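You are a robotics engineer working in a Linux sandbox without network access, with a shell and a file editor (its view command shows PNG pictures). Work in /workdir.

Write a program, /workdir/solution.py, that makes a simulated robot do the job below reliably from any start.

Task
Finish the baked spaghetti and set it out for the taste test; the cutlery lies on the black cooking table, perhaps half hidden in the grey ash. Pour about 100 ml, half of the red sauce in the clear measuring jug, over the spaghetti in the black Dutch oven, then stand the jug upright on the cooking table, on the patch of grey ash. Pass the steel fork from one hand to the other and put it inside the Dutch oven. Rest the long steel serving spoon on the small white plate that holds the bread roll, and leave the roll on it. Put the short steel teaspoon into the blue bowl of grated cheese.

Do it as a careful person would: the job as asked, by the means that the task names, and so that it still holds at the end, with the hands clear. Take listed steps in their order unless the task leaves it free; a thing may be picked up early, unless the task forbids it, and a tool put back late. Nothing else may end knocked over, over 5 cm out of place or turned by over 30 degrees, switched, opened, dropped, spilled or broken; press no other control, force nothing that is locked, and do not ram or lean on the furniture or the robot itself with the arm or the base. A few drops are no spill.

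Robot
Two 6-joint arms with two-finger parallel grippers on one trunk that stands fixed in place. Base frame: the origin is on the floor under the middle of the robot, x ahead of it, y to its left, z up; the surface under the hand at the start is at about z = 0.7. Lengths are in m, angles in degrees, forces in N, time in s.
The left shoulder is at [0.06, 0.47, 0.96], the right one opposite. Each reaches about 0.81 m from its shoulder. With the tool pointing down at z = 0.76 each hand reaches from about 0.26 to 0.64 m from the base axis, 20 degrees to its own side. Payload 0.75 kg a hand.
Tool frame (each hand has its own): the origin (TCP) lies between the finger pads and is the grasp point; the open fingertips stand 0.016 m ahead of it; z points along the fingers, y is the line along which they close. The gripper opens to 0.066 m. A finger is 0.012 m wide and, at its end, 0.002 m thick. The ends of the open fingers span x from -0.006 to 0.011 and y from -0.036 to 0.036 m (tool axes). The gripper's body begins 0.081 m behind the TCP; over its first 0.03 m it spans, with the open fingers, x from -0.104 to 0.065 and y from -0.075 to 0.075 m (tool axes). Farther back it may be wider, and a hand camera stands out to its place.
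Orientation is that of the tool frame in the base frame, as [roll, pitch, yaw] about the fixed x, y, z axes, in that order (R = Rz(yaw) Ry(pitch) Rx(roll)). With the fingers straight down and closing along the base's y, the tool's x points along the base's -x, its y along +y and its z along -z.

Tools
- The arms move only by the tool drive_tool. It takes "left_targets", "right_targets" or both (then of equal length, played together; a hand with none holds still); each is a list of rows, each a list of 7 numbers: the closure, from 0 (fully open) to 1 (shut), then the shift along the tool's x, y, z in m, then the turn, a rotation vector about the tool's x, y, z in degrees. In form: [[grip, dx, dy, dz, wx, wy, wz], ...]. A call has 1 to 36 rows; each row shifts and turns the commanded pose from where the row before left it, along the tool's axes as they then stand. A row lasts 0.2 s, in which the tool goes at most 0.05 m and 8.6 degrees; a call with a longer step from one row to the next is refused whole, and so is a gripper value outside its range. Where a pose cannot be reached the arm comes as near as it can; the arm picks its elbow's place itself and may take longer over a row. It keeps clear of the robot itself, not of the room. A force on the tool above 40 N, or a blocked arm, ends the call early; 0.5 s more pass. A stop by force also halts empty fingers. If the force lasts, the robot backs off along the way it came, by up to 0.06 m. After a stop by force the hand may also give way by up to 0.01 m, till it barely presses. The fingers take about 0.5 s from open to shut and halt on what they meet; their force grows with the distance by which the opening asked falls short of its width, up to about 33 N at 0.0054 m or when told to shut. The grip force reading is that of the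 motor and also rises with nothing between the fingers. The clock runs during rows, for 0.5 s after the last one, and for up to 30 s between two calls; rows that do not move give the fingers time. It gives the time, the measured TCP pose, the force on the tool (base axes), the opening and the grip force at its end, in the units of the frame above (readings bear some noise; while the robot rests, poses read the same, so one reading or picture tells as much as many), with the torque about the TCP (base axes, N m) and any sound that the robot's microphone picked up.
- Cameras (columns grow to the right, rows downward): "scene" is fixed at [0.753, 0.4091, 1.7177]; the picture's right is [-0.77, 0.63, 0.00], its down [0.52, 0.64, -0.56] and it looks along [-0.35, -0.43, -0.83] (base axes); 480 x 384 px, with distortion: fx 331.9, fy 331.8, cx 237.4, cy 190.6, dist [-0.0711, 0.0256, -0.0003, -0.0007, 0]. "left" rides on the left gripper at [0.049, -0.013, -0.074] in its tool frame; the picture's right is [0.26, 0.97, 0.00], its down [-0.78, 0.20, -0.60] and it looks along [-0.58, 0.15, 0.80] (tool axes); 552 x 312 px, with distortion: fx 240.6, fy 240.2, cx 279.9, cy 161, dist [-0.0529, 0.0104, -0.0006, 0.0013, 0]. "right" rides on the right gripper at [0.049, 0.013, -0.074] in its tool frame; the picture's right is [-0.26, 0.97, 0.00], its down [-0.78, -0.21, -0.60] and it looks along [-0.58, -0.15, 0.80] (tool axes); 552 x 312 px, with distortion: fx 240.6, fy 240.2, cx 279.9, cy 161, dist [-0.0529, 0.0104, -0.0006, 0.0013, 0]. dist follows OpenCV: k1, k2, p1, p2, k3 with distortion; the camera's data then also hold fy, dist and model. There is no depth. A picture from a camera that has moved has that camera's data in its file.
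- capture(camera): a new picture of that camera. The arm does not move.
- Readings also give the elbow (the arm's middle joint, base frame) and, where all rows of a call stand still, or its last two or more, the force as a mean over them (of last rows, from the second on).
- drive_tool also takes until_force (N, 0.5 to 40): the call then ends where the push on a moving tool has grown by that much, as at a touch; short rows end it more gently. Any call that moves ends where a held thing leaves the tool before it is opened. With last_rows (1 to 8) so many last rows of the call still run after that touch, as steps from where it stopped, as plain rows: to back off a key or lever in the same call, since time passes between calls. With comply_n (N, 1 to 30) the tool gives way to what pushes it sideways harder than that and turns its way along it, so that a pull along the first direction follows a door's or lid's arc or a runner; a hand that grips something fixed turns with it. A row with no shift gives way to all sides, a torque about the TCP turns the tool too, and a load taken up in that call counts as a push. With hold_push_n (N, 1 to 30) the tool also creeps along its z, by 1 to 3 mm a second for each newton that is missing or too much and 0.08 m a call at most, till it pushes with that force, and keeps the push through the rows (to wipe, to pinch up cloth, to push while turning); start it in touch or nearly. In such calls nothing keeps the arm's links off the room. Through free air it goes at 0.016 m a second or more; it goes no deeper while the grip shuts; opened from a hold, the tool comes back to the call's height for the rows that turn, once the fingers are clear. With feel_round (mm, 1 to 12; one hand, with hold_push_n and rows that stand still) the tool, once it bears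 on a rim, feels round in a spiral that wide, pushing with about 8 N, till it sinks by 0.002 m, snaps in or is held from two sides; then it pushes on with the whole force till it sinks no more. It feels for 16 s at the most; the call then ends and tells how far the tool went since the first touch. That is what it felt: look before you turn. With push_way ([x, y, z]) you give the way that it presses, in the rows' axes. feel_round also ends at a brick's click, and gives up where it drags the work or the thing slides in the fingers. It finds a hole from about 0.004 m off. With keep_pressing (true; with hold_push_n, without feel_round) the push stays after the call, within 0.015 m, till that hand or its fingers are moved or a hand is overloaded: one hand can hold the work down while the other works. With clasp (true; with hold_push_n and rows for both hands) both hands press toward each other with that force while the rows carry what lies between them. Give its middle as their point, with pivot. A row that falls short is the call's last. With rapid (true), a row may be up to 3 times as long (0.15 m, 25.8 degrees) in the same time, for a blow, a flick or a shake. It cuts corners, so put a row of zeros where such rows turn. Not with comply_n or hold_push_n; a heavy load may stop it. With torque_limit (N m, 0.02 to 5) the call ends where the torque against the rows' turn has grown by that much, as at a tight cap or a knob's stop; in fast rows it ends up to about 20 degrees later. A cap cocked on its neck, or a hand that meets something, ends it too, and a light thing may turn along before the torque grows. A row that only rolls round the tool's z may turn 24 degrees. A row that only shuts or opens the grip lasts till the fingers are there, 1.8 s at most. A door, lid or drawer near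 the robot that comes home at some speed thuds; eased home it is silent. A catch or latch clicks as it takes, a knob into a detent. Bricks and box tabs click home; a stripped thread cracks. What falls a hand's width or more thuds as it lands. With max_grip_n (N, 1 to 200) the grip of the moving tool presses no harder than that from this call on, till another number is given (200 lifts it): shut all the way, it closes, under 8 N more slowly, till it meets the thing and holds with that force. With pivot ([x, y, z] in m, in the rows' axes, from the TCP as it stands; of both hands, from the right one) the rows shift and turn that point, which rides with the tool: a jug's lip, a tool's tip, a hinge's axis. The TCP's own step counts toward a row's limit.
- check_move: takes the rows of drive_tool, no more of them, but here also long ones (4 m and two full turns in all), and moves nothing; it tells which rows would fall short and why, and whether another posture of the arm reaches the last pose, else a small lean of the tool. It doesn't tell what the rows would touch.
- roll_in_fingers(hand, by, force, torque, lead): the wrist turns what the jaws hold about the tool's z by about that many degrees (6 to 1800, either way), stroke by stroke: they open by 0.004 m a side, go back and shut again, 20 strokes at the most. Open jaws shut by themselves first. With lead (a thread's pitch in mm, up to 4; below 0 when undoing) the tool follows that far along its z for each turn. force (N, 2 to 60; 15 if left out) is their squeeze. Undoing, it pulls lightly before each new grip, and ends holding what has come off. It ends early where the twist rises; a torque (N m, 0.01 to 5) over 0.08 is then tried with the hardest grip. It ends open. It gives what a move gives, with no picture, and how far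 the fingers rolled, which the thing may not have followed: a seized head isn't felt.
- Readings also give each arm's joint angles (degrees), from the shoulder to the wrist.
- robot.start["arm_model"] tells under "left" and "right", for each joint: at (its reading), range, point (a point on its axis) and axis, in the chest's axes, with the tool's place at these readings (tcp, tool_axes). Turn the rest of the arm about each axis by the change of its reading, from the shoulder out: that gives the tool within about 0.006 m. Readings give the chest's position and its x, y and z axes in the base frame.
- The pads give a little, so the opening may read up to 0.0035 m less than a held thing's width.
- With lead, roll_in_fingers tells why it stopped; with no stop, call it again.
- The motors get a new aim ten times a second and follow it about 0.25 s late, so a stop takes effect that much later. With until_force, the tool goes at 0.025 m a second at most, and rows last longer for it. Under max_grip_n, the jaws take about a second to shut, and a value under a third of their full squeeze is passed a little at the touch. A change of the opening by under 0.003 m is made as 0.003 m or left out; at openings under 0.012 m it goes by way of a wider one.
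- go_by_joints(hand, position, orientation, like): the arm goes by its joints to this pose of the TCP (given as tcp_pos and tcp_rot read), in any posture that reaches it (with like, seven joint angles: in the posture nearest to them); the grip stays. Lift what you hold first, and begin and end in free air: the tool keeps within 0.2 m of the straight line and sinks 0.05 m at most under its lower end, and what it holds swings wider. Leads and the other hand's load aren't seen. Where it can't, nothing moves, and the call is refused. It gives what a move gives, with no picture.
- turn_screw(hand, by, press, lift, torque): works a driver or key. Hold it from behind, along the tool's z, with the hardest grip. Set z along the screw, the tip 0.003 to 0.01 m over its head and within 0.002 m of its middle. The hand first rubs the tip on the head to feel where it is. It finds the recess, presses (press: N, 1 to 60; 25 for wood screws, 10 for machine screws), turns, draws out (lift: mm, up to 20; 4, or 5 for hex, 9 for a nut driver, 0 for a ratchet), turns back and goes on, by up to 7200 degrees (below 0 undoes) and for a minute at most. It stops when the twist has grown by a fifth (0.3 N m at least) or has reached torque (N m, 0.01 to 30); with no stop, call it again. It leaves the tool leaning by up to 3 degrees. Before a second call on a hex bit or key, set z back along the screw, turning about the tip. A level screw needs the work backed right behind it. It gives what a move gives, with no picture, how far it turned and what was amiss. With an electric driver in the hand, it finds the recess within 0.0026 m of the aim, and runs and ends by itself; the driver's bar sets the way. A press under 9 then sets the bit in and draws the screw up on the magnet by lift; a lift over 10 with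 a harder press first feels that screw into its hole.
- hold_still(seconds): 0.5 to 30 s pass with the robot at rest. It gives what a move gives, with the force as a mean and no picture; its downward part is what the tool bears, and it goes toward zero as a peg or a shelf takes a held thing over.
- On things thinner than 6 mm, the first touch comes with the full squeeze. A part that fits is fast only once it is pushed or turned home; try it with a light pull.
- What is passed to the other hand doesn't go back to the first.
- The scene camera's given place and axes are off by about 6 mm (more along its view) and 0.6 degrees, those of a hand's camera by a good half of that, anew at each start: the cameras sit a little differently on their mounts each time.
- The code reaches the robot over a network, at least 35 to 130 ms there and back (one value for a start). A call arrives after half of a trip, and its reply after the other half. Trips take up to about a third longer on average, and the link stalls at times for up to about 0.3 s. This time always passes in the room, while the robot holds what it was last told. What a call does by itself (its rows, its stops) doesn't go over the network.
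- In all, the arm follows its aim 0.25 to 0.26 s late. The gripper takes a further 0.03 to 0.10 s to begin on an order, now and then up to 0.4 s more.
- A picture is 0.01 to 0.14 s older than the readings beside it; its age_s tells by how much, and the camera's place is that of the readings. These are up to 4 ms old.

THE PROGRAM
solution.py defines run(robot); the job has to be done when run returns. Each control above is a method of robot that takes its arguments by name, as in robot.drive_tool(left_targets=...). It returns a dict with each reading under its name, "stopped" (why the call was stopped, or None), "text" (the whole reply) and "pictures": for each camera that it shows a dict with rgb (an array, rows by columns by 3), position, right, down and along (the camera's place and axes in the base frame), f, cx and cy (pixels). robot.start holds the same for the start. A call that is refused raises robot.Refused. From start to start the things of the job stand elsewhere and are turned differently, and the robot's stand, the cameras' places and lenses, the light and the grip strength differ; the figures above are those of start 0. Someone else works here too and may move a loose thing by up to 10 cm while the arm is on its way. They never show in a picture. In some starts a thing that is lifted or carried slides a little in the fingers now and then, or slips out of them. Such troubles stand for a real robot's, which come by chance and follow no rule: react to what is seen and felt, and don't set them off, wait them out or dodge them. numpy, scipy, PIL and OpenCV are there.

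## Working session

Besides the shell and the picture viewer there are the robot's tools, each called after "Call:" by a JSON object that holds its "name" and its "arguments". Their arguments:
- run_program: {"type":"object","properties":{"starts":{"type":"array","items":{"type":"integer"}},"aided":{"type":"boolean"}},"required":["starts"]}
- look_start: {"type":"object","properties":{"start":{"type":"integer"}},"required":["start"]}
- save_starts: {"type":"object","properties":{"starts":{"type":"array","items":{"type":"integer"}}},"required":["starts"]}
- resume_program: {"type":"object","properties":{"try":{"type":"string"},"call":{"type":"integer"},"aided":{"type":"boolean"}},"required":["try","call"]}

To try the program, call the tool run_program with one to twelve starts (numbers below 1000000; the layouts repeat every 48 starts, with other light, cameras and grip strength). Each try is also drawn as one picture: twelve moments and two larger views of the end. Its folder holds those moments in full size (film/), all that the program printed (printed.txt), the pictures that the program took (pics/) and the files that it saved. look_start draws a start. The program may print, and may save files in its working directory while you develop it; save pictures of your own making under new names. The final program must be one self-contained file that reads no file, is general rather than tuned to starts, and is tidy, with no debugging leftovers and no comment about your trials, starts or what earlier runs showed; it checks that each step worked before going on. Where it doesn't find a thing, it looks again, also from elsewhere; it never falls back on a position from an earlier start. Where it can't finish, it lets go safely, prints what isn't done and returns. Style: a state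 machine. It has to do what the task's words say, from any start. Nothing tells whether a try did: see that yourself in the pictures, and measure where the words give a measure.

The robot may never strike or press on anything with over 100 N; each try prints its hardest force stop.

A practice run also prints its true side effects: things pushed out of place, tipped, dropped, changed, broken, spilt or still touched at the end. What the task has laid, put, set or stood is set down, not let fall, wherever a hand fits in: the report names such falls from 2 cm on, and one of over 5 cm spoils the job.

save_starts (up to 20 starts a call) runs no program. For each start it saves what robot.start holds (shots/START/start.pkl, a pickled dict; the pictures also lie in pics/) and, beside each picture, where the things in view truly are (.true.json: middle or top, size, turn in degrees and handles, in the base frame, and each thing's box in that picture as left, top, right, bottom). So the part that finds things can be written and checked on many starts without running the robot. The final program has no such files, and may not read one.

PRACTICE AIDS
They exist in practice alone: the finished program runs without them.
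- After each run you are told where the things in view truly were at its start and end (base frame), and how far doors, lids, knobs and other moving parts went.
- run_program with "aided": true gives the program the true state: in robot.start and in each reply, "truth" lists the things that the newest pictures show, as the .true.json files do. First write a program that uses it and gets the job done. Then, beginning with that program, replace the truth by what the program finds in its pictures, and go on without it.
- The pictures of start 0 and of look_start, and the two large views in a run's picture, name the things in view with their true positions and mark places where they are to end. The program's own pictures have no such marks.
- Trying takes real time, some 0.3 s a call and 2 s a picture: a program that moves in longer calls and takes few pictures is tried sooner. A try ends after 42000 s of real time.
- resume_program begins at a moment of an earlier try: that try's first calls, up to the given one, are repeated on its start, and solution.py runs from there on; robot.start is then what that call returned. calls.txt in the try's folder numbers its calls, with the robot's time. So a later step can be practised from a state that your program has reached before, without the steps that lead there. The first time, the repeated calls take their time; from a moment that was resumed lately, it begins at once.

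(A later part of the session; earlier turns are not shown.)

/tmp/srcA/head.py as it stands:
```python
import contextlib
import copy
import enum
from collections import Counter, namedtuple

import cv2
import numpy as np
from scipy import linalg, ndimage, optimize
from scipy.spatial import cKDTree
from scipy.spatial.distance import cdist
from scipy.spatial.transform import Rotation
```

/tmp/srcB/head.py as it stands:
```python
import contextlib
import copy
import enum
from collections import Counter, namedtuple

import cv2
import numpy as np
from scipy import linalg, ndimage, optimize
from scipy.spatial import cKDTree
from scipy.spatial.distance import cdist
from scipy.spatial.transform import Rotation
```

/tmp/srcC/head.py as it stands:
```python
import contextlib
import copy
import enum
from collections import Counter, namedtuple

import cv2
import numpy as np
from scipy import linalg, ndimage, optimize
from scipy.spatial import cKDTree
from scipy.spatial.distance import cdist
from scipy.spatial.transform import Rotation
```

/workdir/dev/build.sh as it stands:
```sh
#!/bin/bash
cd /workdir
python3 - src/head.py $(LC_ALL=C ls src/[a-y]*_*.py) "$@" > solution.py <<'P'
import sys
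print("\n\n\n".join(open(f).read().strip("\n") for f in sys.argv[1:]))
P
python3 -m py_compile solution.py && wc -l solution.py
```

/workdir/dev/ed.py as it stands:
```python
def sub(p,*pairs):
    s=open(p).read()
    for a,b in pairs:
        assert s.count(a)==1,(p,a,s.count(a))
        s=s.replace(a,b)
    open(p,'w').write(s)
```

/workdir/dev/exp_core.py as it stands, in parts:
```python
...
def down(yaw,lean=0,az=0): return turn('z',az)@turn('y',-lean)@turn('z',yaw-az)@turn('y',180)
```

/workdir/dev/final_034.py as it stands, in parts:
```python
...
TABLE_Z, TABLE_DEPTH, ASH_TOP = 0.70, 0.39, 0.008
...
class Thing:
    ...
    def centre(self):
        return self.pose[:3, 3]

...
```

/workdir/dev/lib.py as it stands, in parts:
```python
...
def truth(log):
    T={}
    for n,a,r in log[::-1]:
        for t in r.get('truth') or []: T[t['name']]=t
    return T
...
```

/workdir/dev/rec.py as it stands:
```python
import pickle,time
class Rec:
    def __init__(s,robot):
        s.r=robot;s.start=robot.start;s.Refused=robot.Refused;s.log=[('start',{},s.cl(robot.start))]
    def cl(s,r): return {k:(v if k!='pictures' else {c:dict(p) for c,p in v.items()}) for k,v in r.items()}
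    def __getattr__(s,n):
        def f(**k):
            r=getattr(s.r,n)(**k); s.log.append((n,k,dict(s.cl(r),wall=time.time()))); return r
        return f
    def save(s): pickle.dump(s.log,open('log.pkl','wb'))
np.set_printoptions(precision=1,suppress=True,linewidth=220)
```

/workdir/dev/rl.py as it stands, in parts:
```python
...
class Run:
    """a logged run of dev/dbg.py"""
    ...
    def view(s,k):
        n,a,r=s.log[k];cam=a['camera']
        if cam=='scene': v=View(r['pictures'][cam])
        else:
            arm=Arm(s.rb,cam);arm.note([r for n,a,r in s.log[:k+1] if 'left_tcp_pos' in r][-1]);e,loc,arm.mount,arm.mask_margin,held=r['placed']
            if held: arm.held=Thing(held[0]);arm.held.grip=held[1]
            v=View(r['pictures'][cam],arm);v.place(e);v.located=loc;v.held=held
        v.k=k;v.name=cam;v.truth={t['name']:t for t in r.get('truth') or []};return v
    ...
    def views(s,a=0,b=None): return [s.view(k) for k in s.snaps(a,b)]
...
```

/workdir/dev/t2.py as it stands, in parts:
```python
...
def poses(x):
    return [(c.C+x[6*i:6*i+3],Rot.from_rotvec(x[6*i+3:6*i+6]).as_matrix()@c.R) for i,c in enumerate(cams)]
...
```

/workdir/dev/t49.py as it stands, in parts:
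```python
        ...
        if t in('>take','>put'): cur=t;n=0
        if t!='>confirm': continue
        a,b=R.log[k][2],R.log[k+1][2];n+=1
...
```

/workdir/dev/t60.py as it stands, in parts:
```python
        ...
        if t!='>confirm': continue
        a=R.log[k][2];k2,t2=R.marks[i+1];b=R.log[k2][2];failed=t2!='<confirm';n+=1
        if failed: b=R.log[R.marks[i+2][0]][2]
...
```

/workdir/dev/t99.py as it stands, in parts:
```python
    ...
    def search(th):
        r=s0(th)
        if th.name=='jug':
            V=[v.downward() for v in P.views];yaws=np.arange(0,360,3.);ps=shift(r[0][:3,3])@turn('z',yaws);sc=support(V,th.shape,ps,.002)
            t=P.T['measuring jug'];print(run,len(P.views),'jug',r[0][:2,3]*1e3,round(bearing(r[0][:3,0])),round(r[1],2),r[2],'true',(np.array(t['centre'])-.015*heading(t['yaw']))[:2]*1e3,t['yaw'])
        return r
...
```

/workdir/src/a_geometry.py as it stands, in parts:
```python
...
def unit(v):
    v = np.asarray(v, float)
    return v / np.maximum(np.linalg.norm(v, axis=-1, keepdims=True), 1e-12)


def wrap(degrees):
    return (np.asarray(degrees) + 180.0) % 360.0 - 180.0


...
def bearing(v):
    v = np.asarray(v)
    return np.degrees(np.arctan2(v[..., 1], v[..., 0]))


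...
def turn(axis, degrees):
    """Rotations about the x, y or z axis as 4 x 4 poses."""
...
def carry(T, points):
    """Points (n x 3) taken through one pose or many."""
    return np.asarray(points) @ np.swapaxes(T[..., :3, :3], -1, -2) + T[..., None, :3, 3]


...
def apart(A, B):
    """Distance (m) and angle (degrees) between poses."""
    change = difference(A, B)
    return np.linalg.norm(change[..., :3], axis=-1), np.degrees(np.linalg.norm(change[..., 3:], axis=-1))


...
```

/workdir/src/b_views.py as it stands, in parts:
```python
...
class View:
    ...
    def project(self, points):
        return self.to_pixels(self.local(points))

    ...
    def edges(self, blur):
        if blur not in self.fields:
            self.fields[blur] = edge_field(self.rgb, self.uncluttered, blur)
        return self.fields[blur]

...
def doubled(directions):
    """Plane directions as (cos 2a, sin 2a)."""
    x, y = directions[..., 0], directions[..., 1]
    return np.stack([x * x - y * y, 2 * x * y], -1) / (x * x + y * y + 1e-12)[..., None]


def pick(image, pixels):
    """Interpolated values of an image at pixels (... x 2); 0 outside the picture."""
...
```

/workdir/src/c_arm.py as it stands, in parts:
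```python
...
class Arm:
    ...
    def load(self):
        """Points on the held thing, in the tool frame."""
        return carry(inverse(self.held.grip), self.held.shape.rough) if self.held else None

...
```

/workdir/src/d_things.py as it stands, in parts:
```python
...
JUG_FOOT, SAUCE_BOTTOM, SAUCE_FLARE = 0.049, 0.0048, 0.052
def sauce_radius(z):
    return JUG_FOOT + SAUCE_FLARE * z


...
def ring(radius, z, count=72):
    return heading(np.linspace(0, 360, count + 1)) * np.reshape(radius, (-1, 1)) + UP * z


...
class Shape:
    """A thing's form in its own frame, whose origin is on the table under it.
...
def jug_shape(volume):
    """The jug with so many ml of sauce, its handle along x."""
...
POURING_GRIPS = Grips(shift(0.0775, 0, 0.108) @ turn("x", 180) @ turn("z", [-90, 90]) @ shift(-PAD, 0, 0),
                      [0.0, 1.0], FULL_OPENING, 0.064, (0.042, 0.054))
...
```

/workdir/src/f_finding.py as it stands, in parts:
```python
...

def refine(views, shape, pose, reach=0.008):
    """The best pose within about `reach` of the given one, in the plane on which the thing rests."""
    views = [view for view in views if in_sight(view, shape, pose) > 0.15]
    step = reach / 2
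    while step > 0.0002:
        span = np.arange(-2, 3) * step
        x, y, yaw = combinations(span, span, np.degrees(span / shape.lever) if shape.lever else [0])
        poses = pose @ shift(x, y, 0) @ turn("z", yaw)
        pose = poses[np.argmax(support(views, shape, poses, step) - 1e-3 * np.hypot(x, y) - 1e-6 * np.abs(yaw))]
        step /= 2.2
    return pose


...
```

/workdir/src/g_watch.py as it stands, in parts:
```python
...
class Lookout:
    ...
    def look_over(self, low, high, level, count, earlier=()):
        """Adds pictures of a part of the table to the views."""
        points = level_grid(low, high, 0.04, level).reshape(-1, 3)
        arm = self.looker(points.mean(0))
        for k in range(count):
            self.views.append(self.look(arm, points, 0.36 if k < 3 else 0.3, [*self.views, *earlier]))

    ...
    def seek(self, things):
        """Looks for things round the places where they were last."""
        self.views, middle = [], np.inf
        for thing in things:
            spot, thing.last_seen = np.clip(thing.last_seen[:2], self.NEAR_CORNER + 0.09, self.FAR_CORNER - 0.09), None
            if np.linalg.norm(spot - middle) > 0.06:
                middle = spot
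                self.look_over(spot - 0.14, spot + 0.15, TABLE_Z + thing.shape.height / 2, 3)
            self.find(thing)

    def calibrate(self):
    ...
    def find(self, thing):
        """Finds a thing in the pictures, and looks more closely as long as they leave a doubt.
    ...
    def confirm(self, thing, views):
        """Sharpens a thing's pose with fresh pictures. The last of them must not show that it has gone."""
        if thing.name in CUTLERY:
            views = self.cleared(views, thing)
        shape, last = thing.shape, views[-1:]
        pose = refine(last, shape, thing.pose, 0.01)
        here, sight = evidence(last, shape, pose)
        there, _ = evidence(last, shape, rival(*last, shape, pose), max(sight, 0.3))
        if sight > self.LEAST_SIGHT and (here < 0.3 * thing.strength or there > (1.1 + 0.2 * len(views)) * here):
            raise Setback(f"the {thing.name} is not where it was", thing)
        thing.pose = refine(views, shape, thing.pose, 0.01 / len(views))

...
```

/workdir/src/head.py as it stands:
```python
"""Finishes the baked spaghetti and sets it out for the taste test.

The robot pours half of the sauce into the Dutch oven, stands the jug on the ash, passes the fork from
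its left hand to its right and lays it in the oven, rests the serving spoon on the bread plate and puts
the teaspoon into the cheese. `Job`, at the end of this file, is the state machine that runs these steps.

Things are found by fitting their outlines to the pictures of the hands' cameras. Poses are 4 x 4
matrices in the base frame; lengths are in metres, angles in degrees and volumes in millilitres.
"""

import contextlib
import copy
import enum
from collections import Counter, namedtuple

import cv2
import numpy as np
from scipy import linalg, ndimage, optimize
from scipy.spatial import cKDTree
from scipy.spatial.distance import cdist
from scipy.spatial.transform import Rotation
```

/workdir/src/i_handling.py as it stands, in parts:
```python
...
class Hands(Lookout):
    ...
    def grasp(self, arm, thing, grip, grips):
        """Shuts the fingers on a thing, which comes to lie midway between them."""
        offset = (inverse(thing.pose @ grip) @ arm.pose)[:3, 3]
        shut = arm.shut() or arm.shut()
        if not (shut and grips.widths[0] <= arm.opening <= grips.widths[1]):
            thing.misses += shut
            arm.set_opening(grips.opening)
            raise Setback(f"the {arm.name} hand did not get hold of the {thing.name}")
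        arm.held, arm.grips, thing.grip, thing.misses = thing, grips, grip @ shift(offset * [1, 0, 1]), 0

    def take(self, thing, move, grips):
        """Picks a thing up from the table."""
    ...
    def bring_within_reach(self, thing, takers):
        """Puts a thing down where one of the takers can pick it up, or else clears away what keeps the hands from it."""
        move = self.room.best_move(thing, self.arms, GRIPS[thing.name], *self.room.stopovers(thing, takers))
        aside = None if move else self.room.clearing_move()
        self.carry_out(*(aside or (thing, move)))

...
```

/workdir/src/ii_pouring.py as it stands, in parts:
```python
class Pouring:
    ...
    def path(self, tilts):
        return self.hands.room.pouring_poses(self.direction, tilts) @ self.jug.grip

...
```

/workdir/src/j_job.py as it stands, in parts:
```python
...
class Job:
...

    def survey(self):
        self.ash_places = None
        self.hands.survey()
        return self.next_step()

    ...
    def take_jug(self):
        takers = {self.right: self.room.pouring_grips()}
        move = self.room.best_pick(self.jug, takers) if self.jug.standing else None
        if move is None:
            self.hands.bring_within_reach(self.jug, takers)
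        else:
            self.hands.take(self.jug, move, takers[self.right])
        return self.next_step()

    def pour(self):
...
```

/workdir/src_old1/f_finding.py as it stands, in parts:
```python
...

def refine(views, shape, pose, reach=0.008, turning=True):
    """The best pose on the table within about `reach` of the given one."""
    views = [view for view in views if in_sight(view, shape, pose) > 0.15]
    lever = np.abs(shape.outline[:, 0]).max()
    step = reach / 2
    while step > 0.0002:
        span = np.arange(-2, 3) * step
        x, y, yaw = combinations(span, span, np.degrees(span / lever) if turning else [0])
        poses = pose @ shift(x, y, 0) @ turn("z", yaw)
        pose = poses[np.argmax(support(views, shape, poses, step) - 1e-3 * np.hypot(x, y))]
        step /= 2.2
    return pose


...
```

```bash
cd /workdir/dev && cat > t101.py <<'P'
# yaw error of the jug over the pictures of each approach, for several ways to refine
from rl import *
def top_shape(volume,rep=1,down=None):
    level = SAUCE_BOTTOM + volume * 1e-6 / (np.pi * sauce_radius(0.015) ** 2)
    rim = ring(0.0595 + 0.012 * np.exp(-((np.linspace(0, 360, 145) - 180) / 17) ** 2), 0.145, 144)
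    bar = np.array([[0.060, 0, 0.134], [0.085, 0, 0.134], [0.096, 0, 0.128]])
    sides = [bar + [0, y, 0] for y in (-0.01, 0.01)];j=jug_shape(volume)
    return Shape([rim, ring(sauce_radius(level), level)] + sides*rep, j.surface, 0.63, j.patches, radius=0.06, lever=0.1, step=0.005)
es0=edge_support
def es1(view, shape, poses, blur):
    points = carry(poses, shape.outline);ahead=carry(poses, shape.outline + 0.002 * shape.tangents)
    here = view.project(points);onward = view.project(ahead)
    across=1-((ahead-points)/.002*unit(points-view.eye)).sum(-1)**2
    return (pick(view.edges(blur), here) * doubled(onward - here)).sum(-1)*np.minimum(2*across,1)
import lib
out=[]
for run in sys.argv[2:]:
    R=Run(os.path.basename(os.path.dirname(run)))
    for i,(k,t) in enumerate(R.marks):
        if t!='>take': continue
        C=[]
        for k2,t2 in R.marks[i+1:]:
            if t2=='>confirm': C.append(k2)
            elif t2!='<confirm': break
        if not C or R.log[C[0]+1][2].get('tag')!='<confirm': continue
        a,b=R.log[C[0]][2]['things']['jug'][0],R.log[C[0]+1][2]['things']['jug'][0]
        if a is None or np.allclose(a,b,atol=1e-9): continue
        V=[R.view(c-1) for c in C];T=[v.truth.get('measuring jug') for v in V]
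        if T[0] is None: continue
        ty=T[0]['yaw'];vol=R.log[C[0]][2]['sauce'];row=[wrap(bearing(a[:3,0])-ty)]
        for sh,es in ((jug_shape(vol),es0),(top_shape(vol),es0),(jug_shape(vol),es1)):
            lib.edge_support=es
            for d in (None,-7,7):
                p=a if d is None else a@turn('z',d-row[0]);vs=[]
                for v in V:
                    vs.append(v);q=refine(vs,sh,p,.01/len(vs))
                    if apart(p@POURING_GRIPS.poses[0],q@POURING_GRIPS.poses[0])[0]>=.004: del vs[:-1]
                    p=q
                row.append(wrap(bearing(p[:3,0])-ty))
        out.append((run,k,V[0].name,row))
pickle.dump(out,open(sys.argv[1],'wb'))
P
export OMP_NUM_THREADS=1 OPENBLAS_NUM_THREADS=1; (python3 t101.py /tmp/y1.pkl ../runs/029_*/log.pkl ../runs/030_*/log.pkl ../runs/031_*/log.pkl & python3 t101.py /tmp/y2.pkl ../runs/028_*/log.pkl ../runs/032_*/log.pkl ../runs/033_*/log.pkl; wait) 2>&1 | tail; cat > t102.py <<'P'
import pickle,numpy as np
np.set_printoptions(precision=1,suppress=True,linewidth=200)
O=pickle.load(open('/tmp/y1.pkl','rb'))+pickle.load(open('/tmp/y2.pkl','rb'))
for h in ('right','left'):
    A=np.abs([o[3] for o in O if o[2]==h]);print(h,len(A))
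    for q in (50,90,97,100): print(q,np.percentile(A,q,axis=0))
    print('>6',(A>6).sum(0))
for o in O:
    if np.abs(np.array(o[3])[[0,1,4,7]]).max()>5.5: print(o[0][8:-8],o[1],o[2][0],np.array(o[3]))
P
python3 t102.py
```

```text
right 71
50 [0.6 0.9 1.2 0.8 1.1 1.  1.  0.8 1.4 0.8]
90 [ 1.2  2.3 13.6  2.3  1.8  8.3  2.1  1.8 13.2  1.8]
97 [ 2.9  3.7 18.5  9.1  2.3 13.5  2.4  2.3 16.3  2.3]
100 [ 6.   8.5 25.2 13.3  8.1 14.9 14.5 12.5 24.9 14.4]
>6 [ 0  1 20  5  1  8  1  2 19  1]
left 82
50 [1.  3.1 8.4 3.5 3.2 3.8 4.2 3.  3.2 3.9]
90 [ 4.  11.6 18.6 12.7 10.6 12.8 12.6 11.  13.7 12.5]
97 [ 7.  15.5 21.1 18.  12.4 14.7 14.9 14.2 17.8 17.7]
100 [ 8.  20.5 23.5 20.5 20.6 20.6 22.1 23.6 24.7 20.5]
>6 [ 4 28 49 30 19 36 31 21 34 31]
029_start130 83 l [-4.  -7.9 -8.3  4.   3.8  3.7  3.7  4.   3.2  3.2]
029_start142 88 l [ -7.  -20.5 -20.5   9.6 -20.6 -20.6  10.1 -23.6 -23.6   9.6]
029_start63 150 l [ 7.  -2.7 -2.8 -2.7 -4.4 -4.6 -4.4 -4.  -2.7 -4. ]
029_start66 114 l [-1.  11.  -0.6 11.  11.   1.  10.  11.   1.  11. ]
029_start81 123 l [ 2.  10.7 -3.4  0.6 10.7  1.8 11.5 10.7  1.8 10.6]
030_start107 85 l [ -7.  -10.3 -10.3   2.4 -10.1 -10.1   3.4 -10.4 -10.4   3. ]
030_start107 122 l [ -2.   -9.8  -9.8   2.9   3.3 -10.3   2.7   3.3 -10.4   3.3]
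030_start107 371 l [ 1.  -9.3 -9.4  2.8  2.9 -7.   3.  -6.9 -7.   3.1]
030_start118 85 l [ 0.  -8.5 -8.4 11.6  2.8 -2.9 11.1  2.5 -3.1 11.5]
030_start122 120 l [-1.  -8.2 -8.3 19.7 -0.2 -1.5 22.1 -8.2 -8.3 19. ]
030_start133 82 l [ -1.  -13.9 -11.   12.7  -6.   -6.    8.8  -5.7  -5.8  10. ]
030_start141 118 l [ -2.  -16.3 -23.5   9.8  -0.3  -0.1   9.8   0.2   0.1   9.8]
030_start142 82 l [  0.  -14.6  -3.3   4.2  -4.8  -2.8   3.3 -14.6  -3.3   4.2]
030_start66 146 l [ -1.   12.7 -20.7  12.8  12.2   0.9  12.2  12.7   1.4  12.8]
030_start98 173 l [  3.   13.7 -21.4  13.6  14.    2.9  13.7  13.7   2.8  13.6]
030_start99 116 l [  0.   -9.8 -14.9   9.3   1.2 -12.8   1.   -0.7 -11.8   1.5]
031_start105 120 l [ -2.    3.5 -15.4   9.2   5.8   3.6   5.8   5.5   1.6   9. ]
031_start107 117 l [-1.   7.3 -4.8  9.1  7.3 -4.7  9.2  7.3 -4.8  9.1]
031_start113 67 l [-0.6 -6.7 -1.3 11.4 -6.7 -3.2 11.4 -6.7 -1.3 11.4]
031_start76 149 l [ -3.  -11.6 -11.5  11.1   1.7 -13.6  14.8   1.6 -13.4  11.1]
031_start95 118 l [  2.    4.2 -10.7  20.5   9.5 -10.4  15.   16.  -16.6  20.5]
031_start96 125 l [ -1.   -9.9 -10.   19.2 -10.1  -9.   14.6 -10.2 -10.   19.2]
028_start117 167 l [  0.    5.8 -20.5   7.3   2.  -11.5   2.2   5.8 -11.6   7.3]
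028_start118 78 l [-1.   9.8  3.3 11.2  9.8  2.1  9.8  9.6 -2.2  9.8]
028_start127 107 r [  6.    1.8 -12.6   1.8   1.8 -12.8   1.8   1.8 -12.8   1.8]
028_start127 158 l [  2.   12.4 -13.9   7.5  12.6  -7.5  16.4  12.4 -13.9   7.5]
028_start134 119 l [  1.    1.4 -11.2   1.2  10.7 -16.3   1.2  10.7 -18.6   1.3]
028_start135 188 l [ -8.  -20.4   2.5   7.7   2.3   6.3   9.  -13.2   6.6   6.6]
032_start130 84 l [-3.  11.4 -6.4 12.5 11.3 -2.5 12.5 11.4 -6.4 11.6]
032_start142 84 l [ -3.    2.1 -10.2  12.5  10.  -12.6  12.4   2.2   2.1  12.5]
033_start16 116 l [ -2.   -0.4  -0.1  10.6 -10.9  -1.3   8.    2.7  -0.1  13.9]
033_start24 112 l [-6.  -8.5 -8.6  2.8 -7.4 -3.8  3.  -6.9 -6.9  2.5]
033_start27 121 l [ -1.    8.5 -20.2  14.    1.7   1.7  14.7   1.8 -13.7  14.8]
033_start34 117 l [ -5.   -8.8  -8.7   2.8   2.1 -10.6   1.9   2.1 -11.8   2.1]
033_start56 168 l [-0.2  7.6 -4.2  5.3  7.6 -4.2  6.   7.6 -4.   5.3]
033_start69 98 r [  0.1  -1.  -17.4  10.4  -1.1 -12.   -1.1 -12.5 -12.4  -1.3]
033_start69 151 l [ -1.    7.7 -21.6   7.6   7.5   2.3   7.6   7.7   2.6   7.6]
033_start71 72 r [-0.6 -8.5 -8.8  1.7 -8.1 -8.3  1.8 -8.8 -8.8  1.6]
```

```bash
cd /workdir/dev && cat > t103.py <<'P'
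from rl import *
O=pickle.load(open('/tmp/y1.pkl','rb'))+pickle.load(open('/tmp/y2.pkl','rb'));D={};last=None
for run,k,h,row in O:
    if run!=last: R=Run(os.path.basename(os.path.dirname(run)));last=run
    src=None;p=None
    for k2,t in R.marks:
        if k2>k: break
        q=R.log[k2][2]['things']['jug'][0]
        if q is not None and (p is None or not np.allclose(p,q)): src=t
        p=q
    D.setdefault((h,src),[]).append(round(row[0]))
for k,v in D.items(): print(k,sorted(v))
P
export OMP_NUM_THREADS=1 OPENBLAS_NUM_THREADS=1; python3 t103.py; cd ..; grep -n "def wall_grips" -A12 src/d_things.py; grep -n '"jug": wall_grips' -B1 -A6 src/d_things.py; grep -n "def stopovers" -A28 src/ee_plans.py;  grep -n "def best_pick" -A22 src/ee_plans.py
```

```text
('right', '<survey') [-2, -2, -1, -1, -1, -1, -1, -1, -1, -1, -1, -1, -1, -1, -1, -1, -1, -1, -1, -1, -1, -1, -1, -1, -1, -1, -1, -1, -1, -1, 0, 0, 0, 0, 0, 0, 0, 0, 0, 0, 0, 0, 0, 0, 0, 0, 0, 0, 0, 0, 0, 0, 0, 0, 0, 0, 0, 0, 0, 1, 1, 1, 1, 1, 4]
('left', '>let_go') [-8, -7, -7, -6, -5, -5, -4, -3, -3, -3, -3, -2, -2, -2, -2, -2, -2, -2, -2, -2, -2, -1, -1, -1, -1, -1, -1, -1, -1, -1, -1, -1, -1, -1, -1, -1, -1, -1, -1, -1, -1, -1, -1, -1, -1, -1, -1, -1, -1, 0, 0, 0, 0, 0, 0, 0, 0, 0, 0, 0, 0, 1, 1, 1, 1, 2, 2, 2, 2, 2, 3, 3, 4, 4, 7]
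('left', '<survey') [-1, 0, 0, 1, 1]
('right', '>let_go') [-3, -1, -1, 2, 6]
('left', '<seek') [0, 0]
('right', '<seek') [0]
214:def wall_grips():
215-    """On the jug's wall, away from the handle and the spout."""
216-    side, angle, flip = combinations((-1, 1), np.arange(35, 146, 15), (-90, 90))
217-    poses = turn("z", side * angle) @ shift(0.0585, 0, 0.145) @ turn("y", 5) @ turn("x", 180) @ turn("z", flip) @ shift(-PAD, 0, 0.022)
218-    return Grips(poses, 0.0, 0.036, 0.020, (0.001, 0.007))
219-
220-
221-# For pouring, one finger lies on the handle's bar and the other inside the wall, so that the jug cannot swing.
222-POURING_GRIPS = Grips(shift(0.0775, 0, 0.108) @ turn("x", 180) @ turn("z", [-90, 90]) @ shift(-PAD, 0, 0),
223-                      [0.0, 1.0], FULL_OPENING, 0.064, (0.042, 0.054))
224-PASSING_GRIPS = back_grips()
225-GRIPS = {
226-    "jug": wall_grips(),
225-GRIPS = {
226:    "jug": wall_grips(),
227-    "serving spoon": edge_grips("serving spoon", (0.026, 0.036, 0.012, 0.0)),
228-    "fork": edge_grips("fork", (0.004, -0.008, -0.02), (-18, 0, 18, 35)),
229-    "teaspoon": edge_grips("teaspoon", (0.006, -0.004, -0.014)),
230-}
231-
232-
289:    def stopovers(self, thing, takers):
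290-        """Free places from which one of the takers can pick a thing up, and their costs.
291-        The jug should keep no hand from the cutlery there."""
292-        poses, costs = self.free_places(thing)
293-        for piece in self.loose_pieces() if thing.name == "jug" else ():
294-            toll = self.tolls(piece, dict.fromkeys(self.arms, GRIPS[piece.name]), piece.pose[None], poses)[0]
295-            costs += 8.0 * np.isinf(toll)
296-        picking = np.full(len(poses), np.inf)
297-        for arm, grips in takers.items():
298-            for k in np.argsort(grips.costs, kind="stable")[::len(grips.costs) // 12 + 1]:
299-                open_to = picking > grips.costs[k] + 0.5
300-                cost = grips.costs[k] + self.difficulty(arm, poses[open_to] @ grips.poses[k], grips.opening, (thing,))
301-                picking[open_to] = np.minimum(picking[open_to], cost)
302-        return poses, costs + picking
245:    def best_pick(self, thing, takers):
246-        """The cheapest way for one of the takers to pick a thing up, or None."""
247-        moves = [Move(cost, arm, grip, None) for arm, grips in takers.items()
248-                 for grip, cost in zip(grips.poses, self.picking_costs(arm, thing, grips))]
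249-        return min((move for move in moves if np.isfinite(move.cost)), key=lambda move: move.cost, default=None)
250-
251-    def barred(self, thing):
252-        """Whether the hands cannot pick a piece of cutlery up, or cannot leave it at home."""
253-        arms = [self.left] if thing.name == "fork" and not self.fork_passed else self.arms
254-        if thing.standing and not self.best_pick(thing, dict.fromkeys(arms, GRIPS[thing.name])):
255-            return True
256-        return not any(len(grips.costs) for grips in self.takers(thing).values())
257-
258-    def bars(self, other, thing):
259-        """Whether a piece of cutlery is barred by another thing."""
260-        with other.supposed_at(None):
261-            barred_without = self.barred(thing)
262-        return not barred_without and self.barred(thing)
263-
264-    def clearing_move(self):
265-        """A thing that bars a piece of cutlery, with the move that sets it aside; or None."""
266-        jug = self.things["jug"]
267-        for thing in filter(self.barred, self.loose_pieces()):
```

```bash
cd /workdir && grep -n "last_seen" src/*.py; grep -n "def obstacles" -A22 src/e_room.py; grep -n "def route" -A42 src/e_room.py; grep -n "def cramped" -A8 src/e*.py
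```

```text
src/d_things.py:145:        self.pose = self.grip = self.last_seen = None
src/d_things.py:166:        self.last_seen, self.pose, self.done = self.centre, None, False
src/g_watch.py:87:            thing.pose = thing.last_seen = None
src/g_watch.py:104:            spot, thing.last_seen = np.clip(thing.last_seen[:2], self.NEAR_CORNER + 0.09, self.FAR_CORNER - 0.09), None
src/j_job.py:66:            return State.SURVEY if any(thing.last_seen is None for thing in self.missing()) else State.SEEK
40:    def obstacles(self, ignore=(), arm=None):
41-        """A search tree of points on the things, and on an arm."""
42-        clouds = [thing.points() for thing in self.things.values() if thing.standing and thing not in ignore]
43-        if arm:
44-            centres, radii = arm.balls(arm.pose, load=arm.load)
45-            clouds.append((centres[:, None] + radii[:, None, None] * self.DIRECTIONS).reshape(-1, 3))
46-        return cKDTree(np.vstack(clouds + [[[9.0, 9.0, 9.0]]]), 32, compact_nodes=False, balanced_tree=False)
47-
48-    def other(self, arm):
49-        return self.left if arm is self.right else self.right
50-
51-    def gaps(self, tree, centres, radii, floor=0.0):
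52-        """The free space round balls."""
53-        x, z = centres[..., 0], centres[..., 2]
54-        gap = np.minimum(tree.query(centres, distance_upper_bound=0.08)[0], 0.08)
55-        gap = np.minimum(gap, np.maximum(self.wall - x, z - self.RAILING_TOP))
56-        gap = np.minimum(gap, np.hypot(np.maximum(x - self.PLATFORM_EDGE, 0), np.maximum(z - self.PLATFORM_TOP, 0)))
57-        return np.minimum(gap, z - floor) - radii
58-
59-    def free_space(self, arm, poses, tree, opening=None, load=None, floor=0.0):
60-        """The least free space round an arm at each of the poses, that between its camera and its forearm included."""
61-        centres, radii = arm.balls(poses, opening, load)
62-        fold = np.linalg.norm(centres[:, -8:] - carry(poses, [CAMERA]), axis=-1).min(-1)
126:    def route(self, arm, goal):
127-        """The safest of several paths to a pose, or None if none is free."""
128-        start, tree = arm.pose, self.obstacles(arm=self.other(arm))
129-        first, last = self.free_space(arm, np.array([start, goal]), tree, load=arm.load, floor=TABLE_Z)
130-        least = min(first, max(last, 0), 0.017) - 0.012
131-        best, cost = None, np.inf
132-        for height in min(start[2, 3], goal[2, 3]) + np.array([0, 0.05, 0.10, 0.15, 0.21, 0.28]):
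133-            A, B = (self.way_up(arm, pose, height, tree) for pose in (start, goal))
134-            paths = [np.concatenate([line(start, A), middle, line(B, goal)]) for middle in self.ways(arm, A, B)]
135-            risks = [self.risk(arm, path, tree, least) for path in paths]
136-            if min(risks) < cost:
137-                best, cost = paths[np.argmin(risks)], min(risks)
138-            elif best is not None and height > self.OVER_ALL:
139-                break
140-        return best
141-
142-    @staticmethod
143-    def ways(arm, A, B):
144-        """Ways from A to B. They keep an upright hand upright."""
145-        a, b = arm.joints(A), arm.joints(B)
146-        share = np.linspace(0, 1, int(np.abs(b - a).max() / 1.5) + 2)[:, None]
147-        for bulge in (0, 12, 25):
148-            yield arm.forward(a + share * (b - a) + np.sin(np.pi * share) * [0, -bulge, 0.6 * bulge, 0, 0.4 * bulge, 0])
149-        yield line(A, B)
150-
151-    def outlooks(self, arm, points, distance, slants, earlier=()):
152-        """Poses from which the arm's camera sees most of the points, best first.
153-        Directions from which earlier views have seen a point count for less; a full hand looks past what it holds."""
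154-        points = np.asarray(points)
155-        aims = turn("y", [-28, 28]) @ turn("x", -14) if arm.held else turn("x", [-6, -22])
156-        slant, side, aim, roll = combinations(slants, np.arange(0, 360, 30), (0, 1), np.arange(0, 360, 20))
157-        cameras = (shift(points.mean(0)) @ turn("z", side) @ turn("y", 180 - slant) @ shift(0, 0, -distance)
158-                   @ turn("z", roll) @ aims[aim])
159-        poses = cameras @ inverse(arm.mount)
160-        usable = self.clearance(arm, poses, self.obstacles(arm=self.other(arm)), load=arm.load, floor=self.floor) > 0.025
161-        usable &= arm.leeway(arm.joints(poses)) > 8
162-        poses, cameras = poses[usable], cameras[usable]
163-        if not len(poses):
164-            return poses
165-        eyes = cameras[:, None, :3, 3]
166-        gain = pick(arm.open_view(), arm.camera.to_pixels(carry(inverse(cameras), points)))
167-        gain *= self.unhidden(eyes, points)
168-        for view in earlier:
src/e_room.py:71:    def cramped(self, arm):
src/e_room.py-72-        """Whether a hand is close to the table, a thing or the other arm."""
src/e_room.py-73-        return self.free_space(arm, arm.pose[None], self.obstacles(arm=self.other(arm)), floor=TABLE_Z)[0] < 0.02
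src/e_room.py-74-
src/e_room.py-75-    def beside(self, arm):
src/e_room.py-76-        """The things, still to be dealt with, that an arm is close to."""
src/e_room.py-77-        centres, radii = arm.balls(arm.pose)
src/e_room.py-78-        return [thing for thing in self.things.values()
src/e_room.py-79-                if thing.standing and not thing.done and (cdist(thing.points(), centres) - radii).min() < 0.015]
```

```bash
cd /workdir && sed -n 1,39p src/e_room.py; sed -n 63,70p src/e_room.py; sed -n 80,125p src/e_room.py
```

```text
# ------------------------------------------------------------------ the room

class Room:
    """What is known of the surroundings, and the ways through them."""

    PLATFORM_EDGE, PLATFORM_TOP = 0.18, 0.835
    RAILING_TOP = 1.13
    # Things are sought in this order, since a small outline also fits a part of a larger one.
    NAMES = ("oven", "plate", "roll", "bowl", "jug", "serving spoon", "fork", "teaspoon")
    OVER_ALL, OVER_TABLE = 0.87, 0.725
    DIRECTIONS = unit([d for d in np.ndindex(3, 3, 3) if d != (1, 1, 1)] - np.ones(3))

    def __init__(self, arms):
        self.left, self.right = self.arms = arms
        self.things = {name: Thing(name) for name in self.NAMES}
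        self.table = Thing("table")
        self.margin = 0.006

    @property
    def floor(self):
        """The height under which a hand does not go to look; it is over all things while a tall one is not found."""
        return self.OVER_ALL if any(self.things[name].pose is None for name in ("oven", "jug")) else self.OVER_TABLE

    @property
    def wall(self):
        """Where the wind shield and the railing stand behind the table."""
        return self.table.centre[0] + TABLE_DEPTH if self.table.standing else 0.59

    @property
    def worktop(self):
        """Two opposite corners of the table top to the left of the oven."""
        (x, y, _), oven = self.table.centre, self.things["oven"]
        return (x, oven.centre[1] + oven.shape.radius), (x + TABLE_DEPTH, y)

    def inset(self, points):
        """How far points lie within the near and the left edge of the table."""
        local = carry(inverse(self.table.pose), points)
        return np.minimum(local[..., 0], -local[..., 1])

        return np.minimum(3 * (fold - 0.069), self.gaps(tree, centres, radii, floor).min(-1))

    def clearance(self, arm, poses, tree, opening=None, load=None, floor=0.0):
        """Like the free space, but also -1 where the arm cannot take the pose."""
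        result = np.where(arm.reach(poses) > 0, 0.0, -1.0)
        result[result == 0] = self.free_space(arm, poses[result == 0], tree, opening, load, floor)
        return result


    @staticmethod
    def ways_out(poses):
        """The poses, and those through which a hand leaves them."""
        return np.stack([poses, withdrawn(poses, 0.035), withdrawn(poses, 0.075), raised(poses, 0.07)])

    def difficulty(self, arm, poses, opening, ignore, strictness=1.0):
        """The cost of taking or leaving something at each of the poses; infinite where the hand does not fit in."""
        margin, ways = self.margin * strictness, self.ways_out(poses)
        leeway, tree = arm.reach(ways).min(0), self.obstacles(ignore)
        gap = np.where(leeway > 330 * margin, 1.0, -1.0)
        for way in ways:
            gap[gap > margin] = np.minimum(gap[gap > margin], self.free_space(arm, way[gap > margin], tree, opening))
        costs = np.maximum(0.022 - gap, 0) / 0.006 + np.maximum(np.maximum(12 - leeway, 0) / 5, arm.strain(ways[-1]))
        return np.where(gap > margin, costs, np.inf)

    def risk(self, arm, path, tree, least=-1.0):
        """The cost of a path: its length, and more where it comes near things. An empty hand should not sweep along low;
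        a load should stay low and well over the table, the jug most of all. The cost is infinite if the arm
        cannot follow the path or has less room than `least`."""
        gaps, leeway = self.free_space(arm, path, tree, load=arm.load, floor=TABLE_Z), arm.reach(path)
        if gaps.min() < least or leeway.min() < min(leeway[0], 0) - 1 or np.abs(np.diff(arm.joints(path), axis=0)).max() > 25:
            return np.inf
        centres = arm.balls(path, load=arm.load)[0]
        steps, heights = np.diff(centres, axis=0), centres[1:, :, 2]
        with_jug = arm.held is self.things["jug"]
        if with_jug:
            # A low jug may pass closely over the table and the cutlery.
            gaps = np.where(centres[..., 2].min(1) < TABLE_Z + 0.055,
                            self.free_space(arm, raised(path, 0.02), tree, load=arm.load, floor=TABLE_Z), gaps)
        lengths = np.linalg.norm(steps, axis=-1).max(1)
        nearness = np.maximum(0.04 - gaps[1:], 0) / (0.0025 if arm.held else 0.005)
        cost = lengths @ (1 + nearness ** 2 + 8 * arm.strain(path[1:]) ** 2)
        if arm.held:
            drops = heights.min(1) - TABLE_Z
            overhang = np.maximum(0.03 + drops / 2 - self.inset(path[1:, :3, 3]), 0)
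            return cost + lengths @ (drops / (0.01 if with_jug else 0.025) + overhang / 0.008)
        return cost + 8 * (np.linalg.norm(steps[..., :2], axis=-1) * (heights < self.OVER_ALL)).max(1).sum()

    def way_up(self, arm, pose, height, tree):
        """The safest pose at a height to which the arm can rise straight from a pose."""
        rise = max(height - pose[2, 3], 0)
        slopes = np.vstack([np.zeros(3), 0.3 * heading(np.arange(0, 360, 60)), 0.8 * heading(np.array([-90, -45, 0]))])
        aims = shift(rise * (UP + slopes)) @ pose
        return min(aims, key=lambda aim: self.risk(arm, line(pose, aim), tree)) if rise else pose
```

```bash
cd /workdir && python3 - <<'P'
import sys;sys.path.insert(0,'dev')
from ed import sub
sub('src/f_finding.py',
('def refine(views, shape, pose, reach=0.008):','def refine(views, shape, pose, reach=0.008, turning=True):'),
('np.degrees(span / shape.lever) if shape.lever else [0])','np.degrees(span / shape.lever) if turning and shape.lever else [0])'))
sub('src/g_watch.py',
('''        """Sharpens a thing's pose with fresh pictures. The last of them must not show that it has gone."""''',
 '''        """Sharpens a thing's pose with fresh pictures. The last of them must not show that it has gone.
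        The jug keeps its turn, since its clear handle shows too faintly from straight above."""'''),
('thing.pose = refine(views, shape, thing.pose, 0.01 / len(views))','thing.pose = refine(views, shape, thing.pose, 0.01 / len(views), turning=thing.name != "jug")'),
('''    def survey(self):''','''    def look_round(self, spot, thing):
        """Adds pictures of the place where a thing is expected to the views."""
        self.look_over(spot - 0.14, spot + 0.15, TABLE_Z + thing.shape.height / 2, 3)

    def survey(self):'''),
('''                self.look_over(spot - 0.14, spot + 0.15, TABLE_Z + thing.shape.height / 2, 3)
            self.find(thing)
''','''                self.look_round(spot, thing)
            self.find(thing)

    def find_anew(self, thing):
        """Finds out exactly how a thing stands that has been set down."""
        self.views = []
        self.look_round(thing.centre[:2], thing)
        self.find(thing)
'''))
sub('src/i_handling.py',
('''        """Shuts the fingers on a thing, which comes to lie midway between them."""''',
 '''        """Shuts the fingers on a thing, which comes to lie midway between them. A miss may twist the jug."""'''),
('''did not get hold of the {thing.name}")''','''did not get hold of the {thing.name}", thing if thing.name == "jug" else None)'''))
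sub('src/j_job.py',
('''            self.hands.bring_within_reach(self.jug, takers)
        else:
            self.hands.take(self.jug''','''            self.hands.bring_within_reach(self.jug, takers)
            if self.jug.standing:
                self.hands.find_anew(self.jug)
        else:
            self.hands.take(self.jug'''))
P
diff -r src_old12 src; dev/build.sh dev/rec.py dev/nopour.py dev/dbg.py; python3 - <<'P'
import json,glob
print([(s,t['yaw']) for s in range(48) for t in {t['name']:t for f in glob.glob(f'/workdir/shots/{s}/pics/*.true.json') for t in json.load(open(f))['things']}.values() if t['name']=='measuring jug' and abs(t['yaw'])<150])
P
```

```text
diff -r src_old12/f_finding.py src/f_finding.py
34c34
< def refine(views, shape, pose, reach=0.008):
---
> def refine(views, shape, pose, reach=0.008, turning=True):
40c40
<         x, y, yaw = combinations(span, span, np.degrees(span / shape.lever) if shape.lever else [0])
---
>         x, y, yaw = combinations(span, span, np.degrees(span / shape.lever) if turning and shape.lever else [0])
diff -r src_old12/g_watch.py src/g_watch.py
79a80,83
>     def look_round(self, spot, thing):
>         """Adds pictures of the place where a thing is expected to the views."""
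>         self.look_over(spot - 0.14, spot + 0.15, TABLE_Z + thing.shape.height / 2, 3)
> 
107c111
<                 self.look_over(spot - 0.14, spot + 0.15, TABLE_Z + thing.shape.height / 2, 3)
---
>                 self.look_round(spot, thing)
109a114,119
>     def find_anew(self, thing):
>         """Finds out exactly how a thing stands that has been set down."""
>         self.views = []
>         self.look_round(thing.centre[:2], thing)
>         self.find(thing)
> 
163c173,174
<         """Sharpens a thing's pose with fresh pictures. The last of them must not show that it has gone."""
---
>         """Sharpens a thing's pose with fresh pictures. The last of them must not show that it has gone.
>         The jug keeps its turn, since its clear handle shows too faintly from straight above."""
172c183
<         thing.pose = refine(views, shape, thing.pose, 0.01 / len(views))
---
>         thing.pose = refine(views, shape, thing.pose, 0.01 / len(views), turning=thing.name != "jug")
diff -r src_old12/i_handling.py src/i_handling.py
42c42
<         """Shuts the fingers on a thing, which comes to lie midway between them."""
---
>         """Shuts the fingers on a thing, which comes to lie midway between them. A miss may twist the jug."""
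48c48
<             raise Setback(f"the {arm.name} hand did not get hold of the {thing.name}")
---
>             raise Setback(f"the {arm.name} hand did not get hold of the {thing.name}", thing if thing.name == "jug" else None)
diff -r src_old12/j_job.py src/j_job.py
106a107,108
>             if self.jug.standing:
>                 self.hands.find_anew(self.jug)
2490 solution.py
[(0, -81.0), (8, -78.0), (13, 79.0), (14, -27.0), (16, 5.0), (17, -147.0), (19, 6.0), (30, 0.0), (31, 8.0), (32, -91.0), (33, 102.0), (36, 12.0), (40, -6.0), (41, 87.0), (44, 3.0)]
```

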